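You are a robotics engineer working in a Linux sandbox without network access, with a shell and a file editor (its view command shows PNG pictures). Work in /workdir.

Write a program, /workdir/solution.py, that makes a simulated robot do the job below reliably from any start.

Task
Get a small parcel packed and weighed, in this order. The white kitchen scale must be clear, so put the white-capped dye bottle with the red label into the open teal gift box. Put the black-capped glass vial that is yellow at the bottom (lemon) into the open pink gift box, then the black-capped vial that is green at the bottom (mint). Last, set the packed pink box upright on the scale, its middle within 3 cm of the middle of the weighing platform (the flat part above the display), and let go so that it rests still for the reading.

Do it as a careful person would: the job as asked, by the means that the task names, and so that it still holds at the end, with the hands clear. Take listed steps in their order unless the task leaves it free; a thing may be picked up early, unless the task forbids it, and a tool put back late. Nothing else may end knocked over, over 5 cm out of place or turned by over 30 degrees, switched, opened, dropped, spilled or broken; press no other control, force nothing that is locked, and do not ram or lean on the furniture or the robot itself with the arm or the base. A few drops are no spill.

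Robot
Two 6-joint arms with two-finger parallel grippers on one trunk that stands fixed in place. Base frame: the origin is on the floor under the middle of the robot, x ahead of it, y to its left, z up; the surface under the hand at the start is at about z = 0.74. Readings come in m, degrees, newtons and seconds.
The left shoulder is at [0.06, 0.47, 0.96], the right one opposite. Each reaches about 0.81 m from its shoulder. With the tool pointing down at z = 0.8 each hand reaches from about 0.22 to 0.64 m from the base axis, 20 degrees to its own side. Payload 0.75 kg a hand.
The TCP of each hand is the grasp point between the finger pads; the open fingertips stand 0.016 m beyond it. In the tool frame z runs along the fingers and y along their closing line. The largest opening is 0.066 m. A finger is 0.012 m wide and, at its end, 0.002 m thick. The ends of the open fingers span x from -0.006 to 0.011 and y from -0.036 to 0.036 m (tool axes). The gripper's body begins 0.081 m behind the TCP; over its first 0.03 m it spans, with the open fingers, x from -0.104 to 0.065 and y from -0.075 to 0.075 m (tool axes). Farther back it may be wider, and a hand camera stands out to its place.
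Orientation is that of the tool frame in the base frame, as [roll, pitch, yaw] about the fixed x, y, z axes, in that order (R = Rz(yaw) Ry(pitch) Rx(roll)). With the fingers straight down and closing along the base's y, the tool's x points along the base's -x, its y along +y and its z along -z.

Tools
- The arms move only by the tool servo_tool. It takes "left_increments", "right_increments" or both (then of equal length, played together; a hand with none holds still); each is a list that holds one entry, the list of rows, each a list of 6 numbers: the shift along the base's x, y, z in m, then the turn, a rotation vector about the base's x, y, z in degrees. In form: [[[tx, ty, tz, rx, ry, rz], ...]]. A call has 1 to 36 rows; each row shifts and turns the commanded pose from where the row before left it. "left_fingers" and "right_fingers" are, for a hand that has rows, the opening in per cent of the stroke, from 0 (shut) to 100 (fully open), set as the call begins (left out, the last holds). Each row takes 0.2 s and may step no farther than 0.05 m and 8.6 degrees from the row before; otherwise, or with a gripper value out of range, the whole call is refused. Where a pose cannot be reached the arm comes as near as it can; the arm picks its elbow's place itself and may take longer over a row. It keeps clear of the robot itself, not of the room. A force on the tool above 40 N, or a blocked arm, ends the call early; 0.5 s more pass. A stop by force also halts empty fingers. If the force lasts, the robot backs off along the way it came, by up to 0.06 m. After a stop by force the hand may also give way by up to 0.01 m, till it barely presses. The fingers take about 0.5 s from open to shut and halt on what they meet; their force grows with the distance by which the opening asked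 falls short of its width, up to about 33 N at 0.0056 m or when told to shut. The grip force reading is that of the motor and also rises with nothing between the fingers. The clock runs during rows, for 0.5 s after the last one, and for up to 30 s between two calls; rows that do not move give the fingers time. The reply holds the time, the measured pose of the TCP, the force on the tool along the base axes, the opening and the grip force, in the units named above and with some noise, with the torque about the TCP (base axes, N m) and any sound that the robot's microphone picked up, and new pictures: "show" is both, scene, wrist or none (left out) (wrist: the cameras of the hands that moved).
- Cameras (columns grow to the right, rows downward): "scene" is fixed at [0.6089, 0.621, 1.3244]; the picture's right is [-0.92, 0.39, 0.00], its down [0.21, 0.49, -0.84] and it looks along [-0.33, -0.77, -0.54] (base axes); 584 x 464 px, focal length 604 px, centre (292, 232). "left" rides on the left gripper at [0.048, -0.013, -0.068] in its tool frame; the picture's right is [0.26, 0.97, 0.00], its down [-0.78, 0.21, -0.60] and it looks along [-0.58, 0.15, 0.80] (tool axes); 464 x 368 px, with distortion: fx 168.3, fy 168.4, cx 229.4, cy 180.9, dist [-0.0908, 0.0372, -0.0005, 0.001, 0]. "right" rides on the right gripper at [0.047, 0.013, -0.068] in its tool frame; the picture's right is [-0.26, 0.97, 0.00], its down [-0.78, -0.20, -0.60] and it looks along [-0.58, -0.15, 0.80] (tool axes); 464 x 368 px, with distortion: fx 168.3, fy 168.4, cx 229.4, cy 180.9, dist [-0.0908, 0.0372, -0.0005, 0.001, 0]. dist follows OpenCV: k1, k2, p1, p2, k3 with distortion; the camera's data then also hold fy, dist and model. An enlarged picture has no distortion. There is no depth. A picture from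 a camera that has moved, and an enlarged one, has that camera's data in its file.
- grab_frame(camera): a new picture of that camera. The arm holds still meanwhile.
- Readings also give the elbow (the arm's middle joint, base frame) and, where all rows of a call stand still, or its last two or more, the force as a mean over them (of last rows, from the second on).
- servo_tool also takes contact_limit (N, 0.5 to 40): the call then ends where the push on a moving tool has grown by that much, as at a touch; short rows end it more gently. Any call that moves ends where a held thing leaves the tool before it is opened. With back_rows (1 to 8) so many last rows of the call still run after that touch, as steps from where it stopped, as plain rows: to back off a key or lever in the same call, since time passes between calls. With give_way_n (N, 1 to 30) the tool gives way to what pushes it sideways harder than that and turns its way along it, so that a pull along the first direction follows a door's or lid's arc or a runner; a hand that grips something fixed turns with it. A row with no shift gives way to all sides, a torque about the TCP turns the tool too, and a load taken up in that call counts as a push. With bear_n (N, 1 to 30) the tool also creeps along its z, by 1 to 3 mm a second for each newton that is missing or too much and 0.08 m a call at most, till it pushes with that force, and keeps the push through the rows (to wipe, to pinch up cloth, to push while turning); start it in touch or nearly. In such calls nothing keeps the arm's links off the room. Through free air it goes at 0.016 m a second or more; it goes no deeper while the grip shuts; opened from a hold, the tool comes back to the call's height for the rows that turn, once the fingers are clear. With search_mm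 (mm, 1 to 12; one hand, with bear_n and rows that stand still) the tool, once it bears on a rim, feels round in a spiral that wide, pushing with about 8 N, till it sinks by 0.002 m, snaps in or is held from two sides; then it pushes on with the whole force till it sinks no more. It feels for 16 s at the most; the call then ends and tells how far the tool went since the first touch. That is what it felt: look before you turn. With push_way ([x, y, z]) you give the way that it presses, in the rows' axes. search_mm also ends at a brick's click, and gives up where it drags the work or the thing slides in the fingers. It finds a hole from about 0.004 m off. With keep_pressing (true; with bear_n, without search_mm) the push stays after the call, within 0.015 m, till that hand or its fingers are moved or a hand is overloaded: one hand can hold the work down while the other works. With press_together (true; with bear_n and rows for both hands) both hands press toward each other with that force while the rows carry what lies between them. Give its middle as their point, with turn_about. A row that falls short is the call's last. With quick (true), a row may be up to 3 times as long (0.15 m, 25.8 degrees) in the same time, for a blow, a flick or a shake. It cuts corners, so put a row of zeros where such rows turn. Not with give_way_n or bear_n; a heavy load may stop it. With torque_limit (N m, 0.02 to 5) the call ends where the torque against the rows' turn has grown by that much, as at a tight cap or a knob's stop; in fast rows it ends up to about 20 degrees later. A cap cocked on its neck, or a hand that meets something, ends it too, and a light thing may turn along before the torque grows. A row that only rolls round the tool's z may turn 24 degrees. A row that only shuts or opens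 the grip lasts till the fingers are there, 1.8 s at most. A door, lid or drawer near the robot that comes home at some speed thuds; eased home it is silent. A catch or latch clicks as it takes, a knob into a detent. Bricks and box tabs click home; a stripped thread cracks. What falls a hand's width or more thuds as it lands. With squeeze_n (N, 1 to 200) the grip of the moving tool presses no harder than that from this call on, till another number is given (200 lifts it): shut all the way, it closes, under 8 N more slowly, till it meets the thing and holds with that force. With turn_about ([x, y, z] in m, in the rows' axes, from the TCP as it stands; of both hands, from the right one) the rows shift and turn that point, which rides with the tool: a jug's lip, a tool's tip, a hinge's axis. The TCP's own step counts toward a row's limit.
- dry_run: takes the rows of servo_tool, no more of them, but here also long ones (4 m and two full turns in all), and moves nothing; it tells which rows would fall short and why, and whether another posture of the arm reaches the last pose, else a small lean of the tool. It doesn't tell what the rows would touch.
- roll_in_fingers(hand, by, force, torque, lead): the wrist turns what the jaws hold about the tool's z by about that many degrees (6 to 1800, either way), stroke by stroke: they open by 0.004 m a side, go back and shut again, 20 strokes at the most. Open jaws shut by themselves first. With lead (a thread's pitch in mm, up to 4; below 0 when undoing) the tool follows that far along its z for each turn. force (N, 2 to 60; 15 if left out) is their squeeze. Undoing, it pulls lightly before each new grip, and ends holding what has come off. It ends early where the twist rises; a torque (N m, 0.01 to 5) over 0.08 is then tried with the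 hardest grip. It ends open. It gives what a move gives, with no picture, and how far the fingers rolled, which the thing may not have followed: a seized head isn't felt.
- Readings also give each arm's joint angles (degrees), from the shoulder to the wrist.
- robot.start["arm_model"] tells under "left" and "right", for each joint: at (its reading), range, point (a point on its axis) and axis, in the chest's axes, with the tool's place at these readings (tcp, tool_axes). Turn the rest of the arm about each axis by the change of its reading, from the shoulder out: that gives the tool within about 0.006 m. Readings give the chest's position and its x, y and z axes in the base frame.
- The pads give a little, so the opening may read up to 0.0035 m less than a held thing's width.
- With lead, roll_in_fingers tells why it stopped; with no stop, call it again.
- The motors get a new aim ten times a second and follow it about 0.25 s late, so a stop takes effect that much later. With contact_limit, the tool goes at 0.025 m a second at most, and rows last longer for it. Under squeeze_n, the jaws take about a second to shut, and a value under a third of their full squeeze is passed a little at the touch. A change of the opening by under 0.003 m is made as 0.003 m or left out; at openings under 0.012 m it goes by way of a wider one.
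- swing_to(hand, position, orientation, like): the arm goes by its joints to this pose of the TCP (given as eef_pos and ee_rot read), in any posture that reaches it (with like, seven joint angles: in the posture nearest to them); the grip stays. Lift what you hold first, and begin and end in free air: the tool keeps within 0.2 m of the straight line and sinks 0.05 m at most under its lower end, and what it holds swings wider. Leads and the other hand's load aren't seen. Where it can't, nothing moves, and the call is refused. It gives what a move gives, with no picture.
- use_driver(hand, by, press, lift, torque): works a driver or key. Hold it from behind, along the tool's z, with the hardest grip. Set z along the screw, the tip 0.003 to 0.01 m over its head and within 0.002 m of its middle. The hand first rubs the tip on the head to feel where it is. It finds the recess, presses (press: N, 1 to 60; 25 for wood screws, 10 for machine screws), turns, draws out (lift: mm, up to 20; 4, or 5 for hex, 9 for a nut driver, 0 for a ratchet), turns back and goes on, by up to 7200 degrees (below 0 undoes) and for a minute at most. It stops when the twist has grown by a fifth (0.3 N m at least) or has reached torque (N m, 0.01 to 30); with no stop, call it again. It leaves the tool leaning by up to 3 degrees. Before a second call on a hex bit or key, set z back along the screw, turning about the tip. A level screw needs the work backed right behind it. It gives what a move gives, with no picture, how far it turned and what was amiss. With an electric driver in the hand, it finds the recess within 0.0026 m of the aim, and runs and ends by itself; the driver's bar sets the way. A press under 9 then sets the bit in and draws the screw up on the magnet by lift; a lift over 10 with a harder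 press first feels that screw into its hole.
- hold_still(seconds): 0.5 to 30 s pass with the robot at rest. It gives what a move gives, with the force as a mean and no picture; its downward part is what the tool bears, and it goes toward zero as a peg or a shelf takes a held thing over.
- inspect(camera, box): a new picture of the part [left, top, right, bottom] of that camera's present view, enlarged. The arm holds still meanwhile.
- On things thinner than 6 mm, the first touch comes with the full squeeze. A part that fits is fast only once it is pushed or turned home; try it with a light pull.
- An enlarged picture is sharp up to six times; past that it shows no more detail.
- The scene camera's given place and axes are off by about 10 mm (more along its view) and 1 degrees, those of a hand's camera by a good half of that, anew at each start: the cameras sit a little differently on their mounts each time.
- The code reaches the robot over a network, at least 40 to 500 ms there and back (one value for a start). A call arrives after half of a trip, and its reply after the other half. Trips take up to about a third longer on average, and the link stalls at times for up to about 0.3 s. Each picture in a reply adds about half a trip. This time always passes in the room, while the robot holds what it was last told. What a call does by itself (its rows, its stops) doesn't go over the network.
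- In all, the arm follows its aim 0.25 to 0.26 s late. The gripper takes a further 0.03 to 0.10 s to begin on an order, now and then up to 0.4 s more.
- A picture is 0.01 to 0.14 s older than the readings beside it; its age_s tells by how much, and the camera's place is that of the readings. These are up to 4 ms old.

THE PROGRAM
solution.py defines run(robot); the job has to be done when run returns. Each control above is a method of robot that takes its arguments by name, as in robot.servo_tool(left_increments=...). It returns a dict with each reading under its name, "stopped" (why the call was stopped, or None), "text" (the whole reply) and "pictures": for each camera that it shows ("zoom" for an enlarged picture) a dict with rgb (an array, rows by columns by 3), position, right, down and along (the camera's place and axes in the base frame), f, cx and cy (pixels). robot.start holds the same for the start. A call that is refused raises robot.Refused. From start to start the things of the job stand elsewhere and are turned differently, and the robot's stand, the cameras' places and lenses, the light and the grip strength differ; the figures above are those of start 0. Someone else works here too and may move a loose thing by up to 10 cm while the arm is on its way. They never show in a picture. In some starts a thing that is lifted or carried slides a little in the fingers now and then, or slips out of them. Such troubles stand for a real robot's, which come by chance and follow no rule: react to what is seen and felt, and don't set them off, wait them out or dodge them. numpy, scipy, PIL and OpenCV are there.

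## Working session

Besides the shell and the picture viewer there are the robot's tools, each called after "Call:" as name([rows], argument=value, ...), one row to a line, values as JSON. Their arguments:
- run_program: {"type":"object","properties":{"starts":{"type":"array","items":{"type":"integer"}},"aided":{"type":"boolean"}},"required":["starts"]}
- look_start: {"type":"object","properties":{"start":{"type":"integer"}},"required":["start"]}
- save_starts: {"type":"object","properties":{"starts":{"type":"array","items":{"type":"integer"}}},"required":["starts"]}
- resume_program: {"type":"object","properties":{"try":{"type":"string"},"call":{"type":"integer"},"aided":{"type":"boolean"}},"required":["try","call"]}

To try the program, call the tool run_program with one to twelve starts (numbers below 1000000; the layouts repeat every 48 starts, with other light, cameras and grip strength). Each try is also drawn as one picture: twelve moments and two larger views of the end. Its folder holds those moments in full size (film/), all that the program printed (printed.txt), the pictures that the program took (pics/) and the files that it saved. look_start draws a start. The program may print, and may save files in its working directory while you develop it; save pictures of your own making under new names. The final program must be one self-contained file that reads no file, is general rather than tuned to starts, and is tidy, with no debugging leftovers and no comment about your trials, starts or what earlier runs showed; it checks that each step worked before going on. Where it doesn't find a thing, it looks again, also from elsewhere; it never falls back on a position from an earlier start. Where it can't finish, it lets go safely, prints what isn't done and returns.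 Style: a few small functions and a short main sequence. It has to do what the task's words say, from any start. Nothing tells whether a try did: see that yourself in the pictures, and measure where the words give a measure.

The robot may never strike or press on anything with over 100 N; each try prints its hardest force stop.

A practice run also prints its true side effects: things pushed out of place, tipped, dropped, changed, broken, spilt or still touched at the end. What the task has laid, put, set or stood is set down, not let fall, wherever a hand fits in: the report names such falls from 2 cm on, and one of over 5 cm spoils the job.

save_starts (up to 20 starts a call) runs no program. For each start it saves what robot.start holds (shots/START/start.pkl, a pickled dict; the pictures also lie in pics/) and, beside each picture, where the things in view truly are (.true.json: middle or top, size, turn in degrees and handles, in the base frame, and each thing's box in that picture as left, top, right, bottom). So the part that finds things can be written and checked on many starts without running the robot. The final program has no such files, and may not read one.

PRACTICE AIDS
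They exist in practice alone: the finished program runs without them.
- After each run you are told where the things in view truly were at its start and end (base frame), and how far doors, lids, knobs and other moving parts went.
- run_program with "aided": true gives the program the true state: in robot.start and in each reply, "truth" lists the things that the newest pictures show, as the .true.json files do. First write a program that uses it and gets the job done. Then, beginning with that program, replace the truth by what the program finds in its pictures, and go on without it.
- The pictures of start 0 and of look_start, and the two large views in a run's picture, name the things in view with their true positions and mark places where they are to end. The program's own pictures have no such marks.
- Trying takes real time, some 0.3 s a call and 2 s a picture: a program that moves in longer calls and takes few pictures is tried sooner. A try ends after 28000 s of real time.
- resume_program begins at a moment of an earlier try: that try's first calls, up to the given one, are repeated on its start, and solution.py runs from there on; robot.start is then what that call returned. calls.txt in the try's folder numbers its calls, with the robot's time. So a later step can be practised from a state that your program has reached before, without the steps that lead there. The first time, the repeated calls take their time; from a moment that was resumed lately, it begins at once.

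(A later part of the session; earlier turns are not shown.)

Call:
run_program(starts=[146,153,154,160,161,162], aided=true)

```text
start 146: the program ran to its end; ended at 263 s after 212 calls; force stops 0; side effects: none; picture: runs/032_start146/film.png
truly, at the start (base frame, m): red dye bottle middle [0.358, 0.15, 0.792], turned -90.0 degrees; gift box middle [0.538, 0.247, 0.788], turned 1.0 degrees; lemon scent vial middle [0.48, 0.02, 0.768], turned -90.0 degrees; gift box middle [0.292, -0.126, 0.788], turned 102.0 degrees; mint scent vial middle [0.42, -0.23, 0.768], turned -90.0 degrees; kitchen scale pan top [0.358, 0.15, 0.758], turned -90.0 degrees; red dye lid middle [0.358, 0.15, 0.833], turned to -0.0 degrees (shut 0.0, open 165.0); bottle cap middle [0.358, 0.15, 0.823], turned -90.0 degrees; vial cap middle [0.42, -0.23, 0.793], turned -90.0 degrees; kitchen scale middle [0.34, 0.15, 0.749], turned -90.0 degrees; kitchen scale tare button middle [0.254, 0.095, 0.759], slid to -0.0 (shut 0.0, open 0.002); vial cap middle [0.48, 0.02, 0.793], turned -90.0 degrees; spare cup middle [0.53, -0.26, 0.763], turned -90.0 degrees; stir stick middle [0.59, -0.14, 0.741], turned 70.0 degrees
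truly, at the end (base frame, m): red dye bottle middle [0.537, 0.266, 0.759], turned -90.0 degrees; gift box middle [0.556, 0.276, 0.788], turned 1.0 degrees; lemon scent vial middle [0.349, 0.125, 0.79], turned -78.0 degrees; gift box middle [0.356, 0.136, 0.806], turned 171.0 degrees; mint scent vial middle [0.363, 0.164, 0.79], turned -39.0 degrees; kitchen scale pan top [0.358, 0.15, 0.758], turned -90.0 degrees; vial cap middle [0.363, 0.164, 0.815], turned -39.0 degrees; vial cap middle [0.349, 0.125, 0.815], turned -78.0 degrees; kitchen scale middle [0.34, 0.15, 0.749], turned -90.0 degrees; kitchen scale tare button middle [0.254, 0.095, 0.759], slid to -0.0 (shut 0.0, open 0.002); measuring jug middle [0.515, -0.525, 0.812], turned -90.0 degrees; spare cup middle [0.515, -0.36, 0.763], turned -90.0 degrees; spare cup middle [0.53, -0.26, 0.763], turned -90.0 degrees
truly, parts that move: red dye lid turns from 0 (shut) to 165 (open) degrees: -0 at the start, -0 to 0.1 on the way, 0 at the end; kitchen scale tare button slides from 0 (shut) to 2 (open) mm: -0 at the start, -0 to -0 on the way, -0 at the end; mould lid turns from 0 (shut) to 172 (open) degrees: -0 at the start, -0 to -0 on the way, -0 at the end
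Trying again: the dye bottle has slipped out
The parcel is packed and stands on the scale.

start 153: the program ran to its end; ended at 242 s after 206 calls; force stops 0; side effects: none; picture: runs/032_start153/film.png
truly, at the start (base frame, m): red dye bottle middle [0.358, 0.15, 0.792], turned -90.0 degrees; gift box middle [0.636, 0.146, 0.788], turned 1.0 degrees; lemon scent vial middle [0.48, 0.02, 0.768], turned -90.0 degrees; gift box middle [0.344, -0.058, 0.788], turned 141.0 degrees; mint scent vial middle [0.42, -0.23, 0.768], turned -90.0 degrees; kitchen scale pan top [0.358, 0.15, 0.758], turned -90.0 degrees; red dye lid middle [0.358, 0.15, 0.833], turned to -0.0 degrees (shut 0.0, open 165.0); bottle cap middle [0.358, 0.15, 0.823], turned -90.0 degrees; kitchen scale middle [0.34, 0.15, 0.749], turned -90.0 degrees; vial cap middle [0.42, -0.23, 0.793], turned -90.0 degrees; kitchen scale tare button middle [0.254, 0.095, 0.759], slid to -0.0 (shut 0.0, open 0.002); vial cap middle [0.48, 0.02, 0.793], turned -90.0 degrees; spare cup middle [0.53, -0.26, 0.763], turned -90.0 degrees; stir stick middle [0.59, -0.14, 0.741], turned 70.0 degrees; spare cup middle [0.515, -0.36, 0.763], turned -90.0 degrees
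truly, at the end (base frame, m): red dye bottle middle [0.643, 0.134, 0.778], turned -141.0 degrees; gift box middle [0.637, 0.146, 0.788], turned 1.0 degrees; lemon scent vial middle [0.333, 0.166, 0.772], turned -108.0 degrees; gift box middle [0.353, 0.154, 0.806], turned 170.0 degrees; mint scent vial middle [0.352, 0.135, 0.79], turned -49.0 degrees; kitchen scale pan top [0.355, 0.151, 0.758], turned -90.0 degrees; vial cap middle [0.309, 0.173, 0.771], turned -108.0 degrees; vial cap middle [0.352, 0.135, 0.815], turned -49.0 degrees; kitchen scale middle [0.337, 0.152, 0.749], turned -90.0 degrees; kitchen scale tare button middle [0.251, 0.097, 0.759], slid to -0.0 (shut 0.0, open 0.002); measuring jug middle [0.515, -0.525, 0.812], turned -90.0 degrees; spare cup middle [0.515, -0.36, 0.763], turned -90.0 degrees; spare cup middle [0.53, -0.26, 0.763], turned -90.0 degrees
truly, parts that move: red dye lid turns from 0 (shut) to 165 (open) degrees: -0 at the start, -0 to 0.2 on the way, -0 at the end; kitchen scale tare button slides from 0 (shut) to 2 (open) mm: -0 at the start, -0 to -0 on the way, -0 at the end; mould lid turns from 0 (shut) to 172 (open) degrees: -0 at the start, -0 to -0 on the way, -0 at the end
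Trying again: the dye bottle has slipped out
Trying again: the lemon vial has slipped out
The parcel is packed and stands on the scale.

start 154: the program ran to its end; ended at 246 s after 191 calls; force stops 0; side effects: none; picture: runs/032_start154/film.png
truly, at the start (base frame, m): red dye bottle middle [0.358, 0.15, 0.792], turned -90.0 degrees; gift box middle [0.681, 0.149, 0.788], turned 173.0 degrees; lemon scent vial middle [0.48, 0.02, 0.768], turned -90.0 degrees; gift box middle [0.371, -0.052, 0.788], turned 96.0 degrees; mint scent vial middle [0.42, -0.23, 0.768], turned -90.0 degrees; kitchen scale pan top [0.358, 0.15, 0.758], turned -90.0 degrees; red dye lid middle [0.358, 0.15, 0.833], turned to -0.0 degrees (shut 0.0, open 165.0); bottle cap middle [0.358, 0.15, 0.823], turned -90.0 degrees; kitchen scale middle [0.34, 0.15, 0.749], turned -90.0 degrees; kitchen scale tare button middle [0.254, 0.095, 0.759], slid to -0.0 (shut 0.0, open 0.002); vial cap middle [0.42, -0.23, 0.793], turned -90.0 degrees; vial cap middle [0.48, 0.02, 0.793], turned -90.0 degrees
truly, at the end (base frame, m): red dye bottle middle [0.692, 0.145, 0.778], turned -6.0 degrees; gift box middle [0.683, 0.148, 0.788], turned 174.0 degrees; lemon scent vial middle [0.359, 0.161, 0.79], turned -89.0 degrees; gift box middle [0.357, 0.151, 0.806], turned 97.0 degrees; mint scent vial middle [0.362, 0.121, 0.79], turned -27.0 degrees; kitchen scale pan top [0.358, 0.15, 0.758], turned -90.0 degrees; vial cap middle [0.359, 0.161, 0.815], turned -89.0 degrees; vial cap middle [0.362, 0.121, 0.815], turned -27.0 degrees; kitchen scale middle [0.34, 0.15, 0.749], turned -90.0 degrees; kitchen scale tare button middle [0.254, 0.095, 0.759], slid to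 -0.0 (shut 0.0, open 0.002); measuring jug middle [0.515, -0.525, 0.812], turned -90.0 degrees; spare cup middle [0.515, -0.36, 0.763], turned -90.0 degrees; spare cup middle [0.53, -0.26, 0.763], turned -90.0 degrees
truly, parts that move: red dye lid turns from 0 (shut) to 165 (open) degrees: -0 at the start, -0 to 0.2 on the way, -0 at the end; kitchen scale tare button slides from 0 (shut) to 2 (open) mm: -0 at the start, -0 to -0 on the way, -0 at the end; mould lid turns from 0 (shut) to 172 (open) degrees: -0 at the start, -0 to -0 on the way, -0 at the end
Trying again: the dye bottle has slipped out
The parcel is packed and stands on the scale.

start 160: the program ran to its end; ended at 281 s after 192 calls; force stops 0; side effects: none; picture: runs/032_start160/film.png
truly, at the start (base frame, m): red dye bottle middle [0.408, 0.15, 0.792], turned -90.0 degrees; gift box middle [0.583, 0.135, 0.788], turned 92.0 degrees; lemon scent vial middle [0.53, 0.02, 0.768], turned -90.0 degrees; gift box middle [0.4, -0.112, 0.788], turned -2.0 degrees; mint scent vial middle [0.47, -0.23, 0.768], turned -90.0 degrees; kitchen scale pan top [0.408, 0.15, 0.758], turned -90.0 degrees; vial cap middle [0.47, -0.23, 0.793], turned -90.0 degrees; red dye lid middle [0.408, 0.15, 0.833], turned to -0.0 degrees (shut 0.0, open 165.0); bottle cap middle [0.408, 0.15, 0.823], turned -90.0 degrees; kitchen scale tare button middle [0.304, 0.095, 0.759], slid to -0.0 (shut 0.0, open 0.002); vial cap middle [0.53, 0.02, 0.793], turned -90.0 degrees; kitchen scale middle [0.39, 0.15, 0.749], turned -90.0 degrees; spare cup middle [0.58, -0.26, 0.763], turned -90.0 degrees; spare cup middle [0.565, -0.36, 0.763], turned -90.0 degrees; stir stick middle [0.64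, -0.14, 0.741], turned 70.0 degrees
truly, at the end (base frame, m): red dye bottle middle [0.57, 0.133, 0.778], turned -70.0 degrees; gift box middle [0.583, 0.135, 0.788], turned 92.0 degrees; lemon scent vial middle [0.4, 0.153, 0.79], turned -80.0 degrees; gift box middle [0.408, 0.149, 0.806], turned 88.0 degrees; mint scent vial middle [0.434, 0.141, 0.79], turned 16.0 degrees; kitchen scale pan top [0.408, 0.15, 0.758], turned -90.0 degrees; vial cap middle [0.4, 0.153, 0.815], turned -80.0 degrees; vial cap middle [0.434, 0.141, 0.815], turned 16.0 degrees; kitchen scale middle [0.39, 0.15, 0.749], turned -90.0 degrees; kitchen scale tare button middle [0.304, 0.095, 0.759], slid to -0.0 (shut 0.0, open 0.002); measuring jug middle [0.565, -0.525, 0.812], turned -90.0 degrees; spare cup middle [0.565, -0.36, 0.763], turned -90.0 degrees
truly, parts that move: red dye lid turns from 0 (shut) to 165 (open) degrees: -0 at the start, -0 to 0.1 on the way, 0 at the end; kitchen scale tare button slides from 0 (shut) to 2 (open) mm: -0 at the start, -0 to -0 on the way, -0 at the end; mould lid turns from 0 (shut) to 172 (open) degrees: -0 at the start, -0 to -0 on the way, -0 at the end
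The parcel is packed and stands on the scale.

start 161: the program ran to its end; ended at 377 s after 241 calls; force stops 0; side effects: none; picture: runs/032_start161/film.png
truly, at the start (base frame, m): red dye bottle middle [0.358, 0.2, 0.792], turned -90.0 degrees; gift box middle [0.575, 0.273, 0.788], turned -100.0 degrees; lemon scent vial middle [0.48, 0.07, 0.768], turned -90.0 degrees; gift box middle [0.352, 0.01, 0.788], turned -22.0 degrees; mint scent vial middle [0.42, -0.18, 0.768], turned -90.0 degrees; kitchen scale pan top [0.358, 0.2, 0.758], turned -90.0 degrees; red dye lid middle [0.358, 0.2, 0.833], turned to -0.0 degrees (shut 0.0, open 165.0); bottle cap middle [0.358, 0.2, 0.823], turned -90.0 degrees; vial cap middle [0.42, -0.18, 0.793], turned -90.0 degrees; vial cap middle [0.48, 0.07, 0.793], turned -90.0 degrees; kitchen scale middle [0.34, 0.2, 0.749], turned -90.0 degrees; kitchen scale tare button middle [0.254, 0.145, 0.759], slid to -0.0 (shut 0.0, open 0.002); spare cup middle [0.53, -0.21, 0.763], turned -90.0 degrees; stir stick middle [0.59, -0.09, 0.741], turned 70.0 degrees; spare cup middle [0.515, -0.31, 0.763], turned -90.0 degrees
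truly, at the end (base frame, m): red dye bottle middle [0.592, 0.273, 0.759], turned -108.0 degrees; gift box middle [0.599, 0.264, 0.788], turned -103.0 degrees; lemon scent vial middle [0.388, 0.206, 0.79], turned 0.0 degrees; gift box middle [0.356, 0.205, 0.806], turned -1.0 degrees; mint scent vial middle [0.346, 0.182, 0.79], turned -38.0 degrees; kitchen scale pan top [0.352, 0.201, 0.758], turned -88.0 degrees; vial cap middle [0.346, 0.182, 0.815], turned -38.0 degrees; vial cap middle [0.388, 0.206, 0.815], turned 0.0 degrees; kitchen scale middle [0.334, 0.2, 0.749], turned -88.0 degrees; kitchen scale tare button middle [0.249, 0.142, 0.759], slid to -0.0 (shut 0.0, open 0.002); measuring jug middle [0.515, -0.475, 0.812], turned -90.0 degrees; spare cup middle [0.515, -0.31, 0.763], turned -90.0 degrees; red dye lid middle [0.553, 0.285, 0.758], turned to -0.0 degrees (shut 0.0, open 165.0)
truly, parts that move: red dye lid turns from 0 (shut) to 165 (open) degrees: -0 at the start, -0 to 0.2 on the way, -0 at the end; kitchen scale tare button slides from 0 (shut) to 2 (open) mm: -0 at the start, -0 to -0 on the way, -0 at the end; mould lid turns from 0 (shut) to 172 (open) degrees: -0 at the start, -0 to -0 on the way, -0 at the end
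Trying again: the dye bottle has slipped out
The parcel is packed and stands on the scale.

start 162: the program ran to its end; ended at 374 s after 233 calls; force stops 0; side effects: none; picture: runs/032_start162/film.png
truly, at the start (base frame, m): red dye bottle middle [0.358, 0.15, 0.792], turned -90.0 degrees; gift box middle [0.562, 0.203, 0.788], turned 122.0 degrees; lemon scent vial middle [0.48, 0.02, 0.768], turned -90.0 degrees; gift box middle [0.391, -0.135, 0.788], turned -95.0 degrees; mint scent vial middle [0.42, -0.23, 0.768], turned -90.0 degrees; kitchen scale pan top [0.358, 0.15, 0.758], turned -90.0 degrees; red dye lid middle [0.358, 0.15, 0.833], turned to -0.0 degrees (shut 0.0, open 165.0); bottle cap middle [0.358, 0.15, 0.823], turned -90.0 degrees; vial cap middle [0.42, -0.23, 0.793], turned -90.0 degrees; kitchen scale middle [0.34, 0.15, 0.749], turned -90.0 degrees; kitchen scale tare button middle [0.254, 0.095, 0.759], slid to -0.0 (shut 0.0, open 0.002); vial cap middle [0.48, 0.02, 0.793], turned -90.0 degrees; spare cup middle [0.53, -0.26, 0.763], turned -90.0 degrees; stir stick middle [0.59, -0.14, 0.741], turned 70.0 degrees; spare cup middle [0.515, -0.36, 0.763], turned -90.0 degrees
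truly, at the end (base frame, m): red dye bottle middle [0.634, 0.202, 0.778], turned -75.0 degrees; gift box middle [0.651, 0.185, 0.788], turned 122.0 degrees; lemon scent vial middle [0.344, 0.137, 0.79], turned -41.0 degrees; gift box middle [0.356, 0.142, 0.806], turned -8.0 degrees; mint scent vial middle [0.379, 0.171, 0.772], turned -19.0 degrees; kitchen scale pan top [0.358, 0.15, 0.758], turned -90.0 degrees; vial cap middle [0.344, 0.137, 0.815], turned -41.0 degrees; kitchen scale middle [0.34, 0.15, 0.749], turned -90.0 degrees; vial cap middle [0.371, 0.148, 0.771], turned -19.0 degrees; kitchen scale tare button middle [0.254, 0.095, 0.759], slid to -0.0 (shut 0.0, open 0.002); measuring jug middle [0.515, -0.525, 0.812], turned -90.0 degrees; spare cup middle [0.515, -0.36, 0.763], turned -90.0 degrees; spare cup middle [0.53, -0.26, 0.763], turned -90.0 degrees
truly, parts that move: red dye lid turns from 0 (shut) to 165 (open) degrees: -0 at the start, -0 to 0.2 on the way, -0 at the end; kitchen scale tare button slides from 0 (shut) to 2 (open) mm: -0 at the start, -0 to -0 on the way, -0 at the end; mould lid turns from 0 (shut) to 172 (open) degrees: -0 at the start, -0 to -0 on the way, -0 at the end
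Trying again: the dye bottle has slipped out
Trying again: the mint vial has slipped out
The parcel is packed and stands on the scale.
```

```bash
cd /workdir && for s in 162 146 161; do echo == $s; grep -E 'FORCED|PRINT|GRIP|TOUCH|PLAN|TRUTH moved' runs/032_start$s/dev.txt | grep -v 'no way' | cut -c1-112 | head -$([ $s = 162 ] && echo 40 || echo 20); done
```

```text
== 162
[12] PLAN dye bottle left head-48 tilt8 1.2s
[16] PLAN dye bottle left head-48 tilt8 0.9s
[25] GRIP dye bottle 0.0222 [ 2.1 -0.5  6.6]
[25] FORCED WALL dye bottle 0.53 [0.535 0.312 0.814]
[34] TOUCH dye bottle [1.3 0.1 6.8]
[36] TRUTH moved dye bottle [0.534, 0.31, 0.774] -> [0.489, 0.278, 0.774] [0.74, 0.808] 0
[39] PRINT Trying again: the dye bottle has slipped out
[42] PLAN dye bottle left head-72 tilt20 0.8s
[46] PLAN dye bottle left head-72 tilt16 0.8s
[48] TRUTH moved teal box [0.562, 0.203, 0.788] -> [0.565, 0.202, 0.788] [0.74, 0.837] 0
[49] TRUTH moved teal box [0.565, 0.202, 0.788] -> [0.621, 0.189, 0.788] [0.74, 0.837] 0
[50] TRUTH moved teal box [0.621, 0.189, 0.788] -> [0.653, 0.182, 0.788] [0.74, 0.837] 0
[53] GRIP dye bottle 0.024 [4.1 1.3 8.9]
[69] TOUCH dye bottle [ 5.7 -3.   2.4]
[71] TRUTH moved dye bottle [0.636, 0.2, 0.778] -> [0.634, 0.202, 0.778] [0.744, 0.812] 0
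[71] TRUTH moved teal box [0.653, 0.182, 0.788] -> [0.651, 0.185, 0.788] [0.74, 0.837] 0
[74] PLAN lemon vial right head36 tilt24 2.3s
[80] PLAN lemon vial right head36 tilt28 1.1s
[89] TRUTH moved lemon vial [0.48, 0.02, 0.768] -> [0.481, 0.018, 0.768] [0.74, 0.797] 4
[89] GRIP lemon vial 0.0191 [1.7 1.9 5.6]
[102] TOUCH lemon vial [ 1.3 -0.4 -1.2]
[103] TRUTH moved lemon vial [0.385, -0.125, 0.772] -> [0.385, -0.123, 0.772] [0.744, 0.799] 0
[107] PLAN mint vial right head84 tilt20 0.6s
[111] PLAN mint vial right head84 tilt20 0.8s
[118] GRIP mint vial 0.0191 [ 3.  -1.   7.4]
[120] PRINT Trying again: the mint vial has slipped out
[128] PLAN pink box right head85 tilt0 0.1s
[131] PLAN pink box right head85 tilt0 0.0s
[137] TRUTH moved pink box [0.391, -0.135, 0.788] -> [0.393, -0.135, 0.788] [0.74, 0.837] 0
[137] GRIP pink box 0.0021 [2.8 1.1 8.3]
[153] TOUCH pink box [2.9 6.4 0. ]
[157] PLAN mint vial right head-26 tilt27 19.5s
[163] PLAN mint vial right head-22 tilt27 18.9s
[171] TRUTH moved mint vial [0.376, -0.22, 0.75] -> [0.377, -0.216, 0.75] [0.736, 0.764] 91
[171] GRIP mint vial 0.0192 [ 0.4 -4.1 15.6]
[189] TOUCH mint vial [  0.3  -2.  -14.1]
[190] TRUTH moved lemon vial [0.389, -0.084, 0.772] -> [0.39, -0.087, 0.772] [0.744, 0.799] 0
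[190] TRUTH moved pink box [0.396, -0.095, 0.788] -> [0.396, -0.099, 0.788] [0.74, 0.837] 0
[190] TRUTH moved mint vial [0.422, -0.116, 0.772] -> [0.427, -0.12, 0.754] [0.74, 0.768] 91
[191] TRUTH moved lemon vial [0.39, -0.087, 0.772] -> [0.39, -0.09, 0.772] [0.744, 0.799] 0
== 146
[12] PLAN dye bottle left head-48 tilt0 0.9s
[16] PLAN dye bottle left head-48 tilt0 1.0s
[25] GRIP dye bottle 0.0221 [ 2.9 -1.   6.2]
[25] FORCED WALL dye bottle 0.53 [0.509 0.155 0.813]
[33] TOUCH dye bottle [ 0.6 -1.1  8.9]
[35] TRUTH moved dye bottle [0.507, 0.154, 0.774] -> [0.562, 0.149, 0.755] [0.733, 0.777] 91
[38] PRINT Trying again: the dye bottle has slipped out
[46] PLAN teal box left head1 tilt8 0.1s
[49] PLAN teal box left head2 tilt8 0.0s
[57] TRUTH moved teal box [0.538, 0.247, 0.788] -> [0.538, 0.245, 0.788] [0.74, 0.837] 0
[57] GRIP teal box 0.002 [6.2 0.3 8.7]
[71] TOUCH teal box [1.1 2.5 1. ]
[82] PLAN dye bottle left head14 tilt41 4.2s
[86] PLAN dye bottle left head16 tilt41 6.0s
[96] TRUTH moved dye bottle [0.562, 0.149, 0.755] -> [0.562, 0.151, 0.755] [0.733, 0.778] 91
[96] GRIP dye bottle 0.0287 [ 3.  -2.3  7.7]
[108] TOUCH dye bottle [ 0.2 -1.3  2.5]
[109] TRUTH moved dye bottle [0.545, 0.27, 0.782] -> [0.537, 0.266, 0.759] [0.737, 0.781] 91
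[112] PLAN lemon vial left head-60 tilt28 2.7s
[116] PLAN lemon vial left head-36 tilt28 1.4s
== 161
[12] PLAN dye bottle left head-36 tilt8 0.8s
[16] PLAN dye bottle left head-36 tilt8 0.7s
[23] GRIP dye bottle 0.0217 [ 2.7 -0.8  8.7]
[23] FORCED WALL dye bottle 0.32 [0.501 0.326 0.816]
[32] TOUCH dye bottle [0.4 1.3 1.3]
[34] TRUTH moved dye bottle [0.5, 0.325, 0.774] -> [0.489, 0.274, 0.755] [0.733, 0.777] 90
[37] PRINT Trying again: the dye bottle has slipped out
[45] PLAN teal box left head-8 tilt12 0.1s
[48] PLAN teal box left head-9 tilt12 0.0s
[56] TRUTH moved teal box [0.576, 0.272, 0.788] -> [0.577, 0.274, 0.789] [0.74, 0.838] 0
[56] GRIP teal box 0.0023 [3.4 1.  4.2]
[57] TRUTH moved dye bottle [0.49, 0.274, 0.755] -> [0.48, 0.275, 0.755] [0.739, 0.771] 91
[70] TOUCH teal box [ 1.5 -0.5 -0.3]
[107] PLAN dye bottle left head64 tilt14 11.4s
[112] PLAN dye bottle left head54 tilt14 5.3s
[119] TRUTH moved dye bottle [0.48, 0.275, 0.755] -> [0.474, 0.271, 0.755] [0.738, 0.773] 92
[119] GRIP dye bottle 0.0319 [ 3.1  0.7 10. ]
[120] TRUTH moved scale [0.34, 0.2, 0.749] -> [0.334, 0.2, 0.749] [0.74, 0.758] 0
[142] TOUCH dye bottle [  2.7  -0.6 -25.4]
[143] TRUTH moved dye bottle [0.596, 0.27, 0.769] -> [0.6, 0.273, 0.759] [0.743, 0.775] 91
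```

```bash
cd /workdir && cp final.py final_v8.py && cp final.py solution.py && cmp final.py solution.py && python -m pyflakes solution.py 2>&1 | head; sed -n '/^def make_room/,$p' solution.py; grep -n -i -E 'open\(|truth|pickle|debug|start[0-9]' solution.py
```

```text
python3.13: No module named pyflakes
def make_room(bench, box):
    """Sets a box a little aside, where it keeps farthest from the other things."""
    hand = take(bench, box)
    shifts = ring(ASIDE, 0, np.arange(24) * np.pi / 12)
    room = bench.room(box.pose.out(box.surface()) + shifts[:, None], bench.obstacles(box.pose.p, box, *box.contents))
    goal = hand.taken_at.shifted(shifts[room.argmax()])
    hand.travel(goal.shifted(0.03 * UP), goal.p[2] + 0.03, near=0.006)
    hand.touch_down(goal)
    hand.release()
    box.set_aside = True
    hand.travel(goal.plumb().backed_off())


def bring(bench, thing, target):
    """Gets a thing into or onto its target, till a new look shows that it's there.

    One that has fallen there is taken up again and set down, if the hand can get at it.
    """
    retakes = setbacks = 0
    for attempt in range(TRIES):
        try:
            if attempt:
                bench.active.withdraw()
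                bench.find(target, thing, closely=setbacks > 1)
                if target.bears(thing):
                    if not thing.fallen or retakes == RETAKES or attempt == TRIES - 1:
                        return target.contents.append(thing)
                    retakes += 1
                elif crowding := [box for box in (bench.pink, bench.teal) if box.crowds(thing) and not box.set_aside]:
                    make_room(bench, crowding[0])
                    continue
            put(bench, take(bench, thing, target), target)
            setbacks = 0
        except Setback as setback:
            setbacks += 1
            print(f"Trying again: {setback}")
    raise Impasse(f"the {thing.name} doesn't get to the {target.name}")


def run(robot):
    bench = Bench(robot)
    steps = [(bench.bottle, bench.teal), (bench.lemon, bench.pink), (bench.mint, bench.pink), (bench.pink, bench.scale)]
    try:
        bench.survey()
        while steps:
            bring(bench, *steps[0])
            thing, target = steps.pop(0)
            if thing.fallen:
                print(f"The {thing.name} fell into its place at the {target.name}, and couldn't be set down anew.")
        print("The parcel is packed and stands on the scale.")
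    except Exception as trouble:  # whatever stops the job, the hand still has to let go safely
        print(f"Stopped, as {trouble}. Not done:", "; ".join(f"{a.name} to {b.name}" for a, b in steps))
    bench.park()
```

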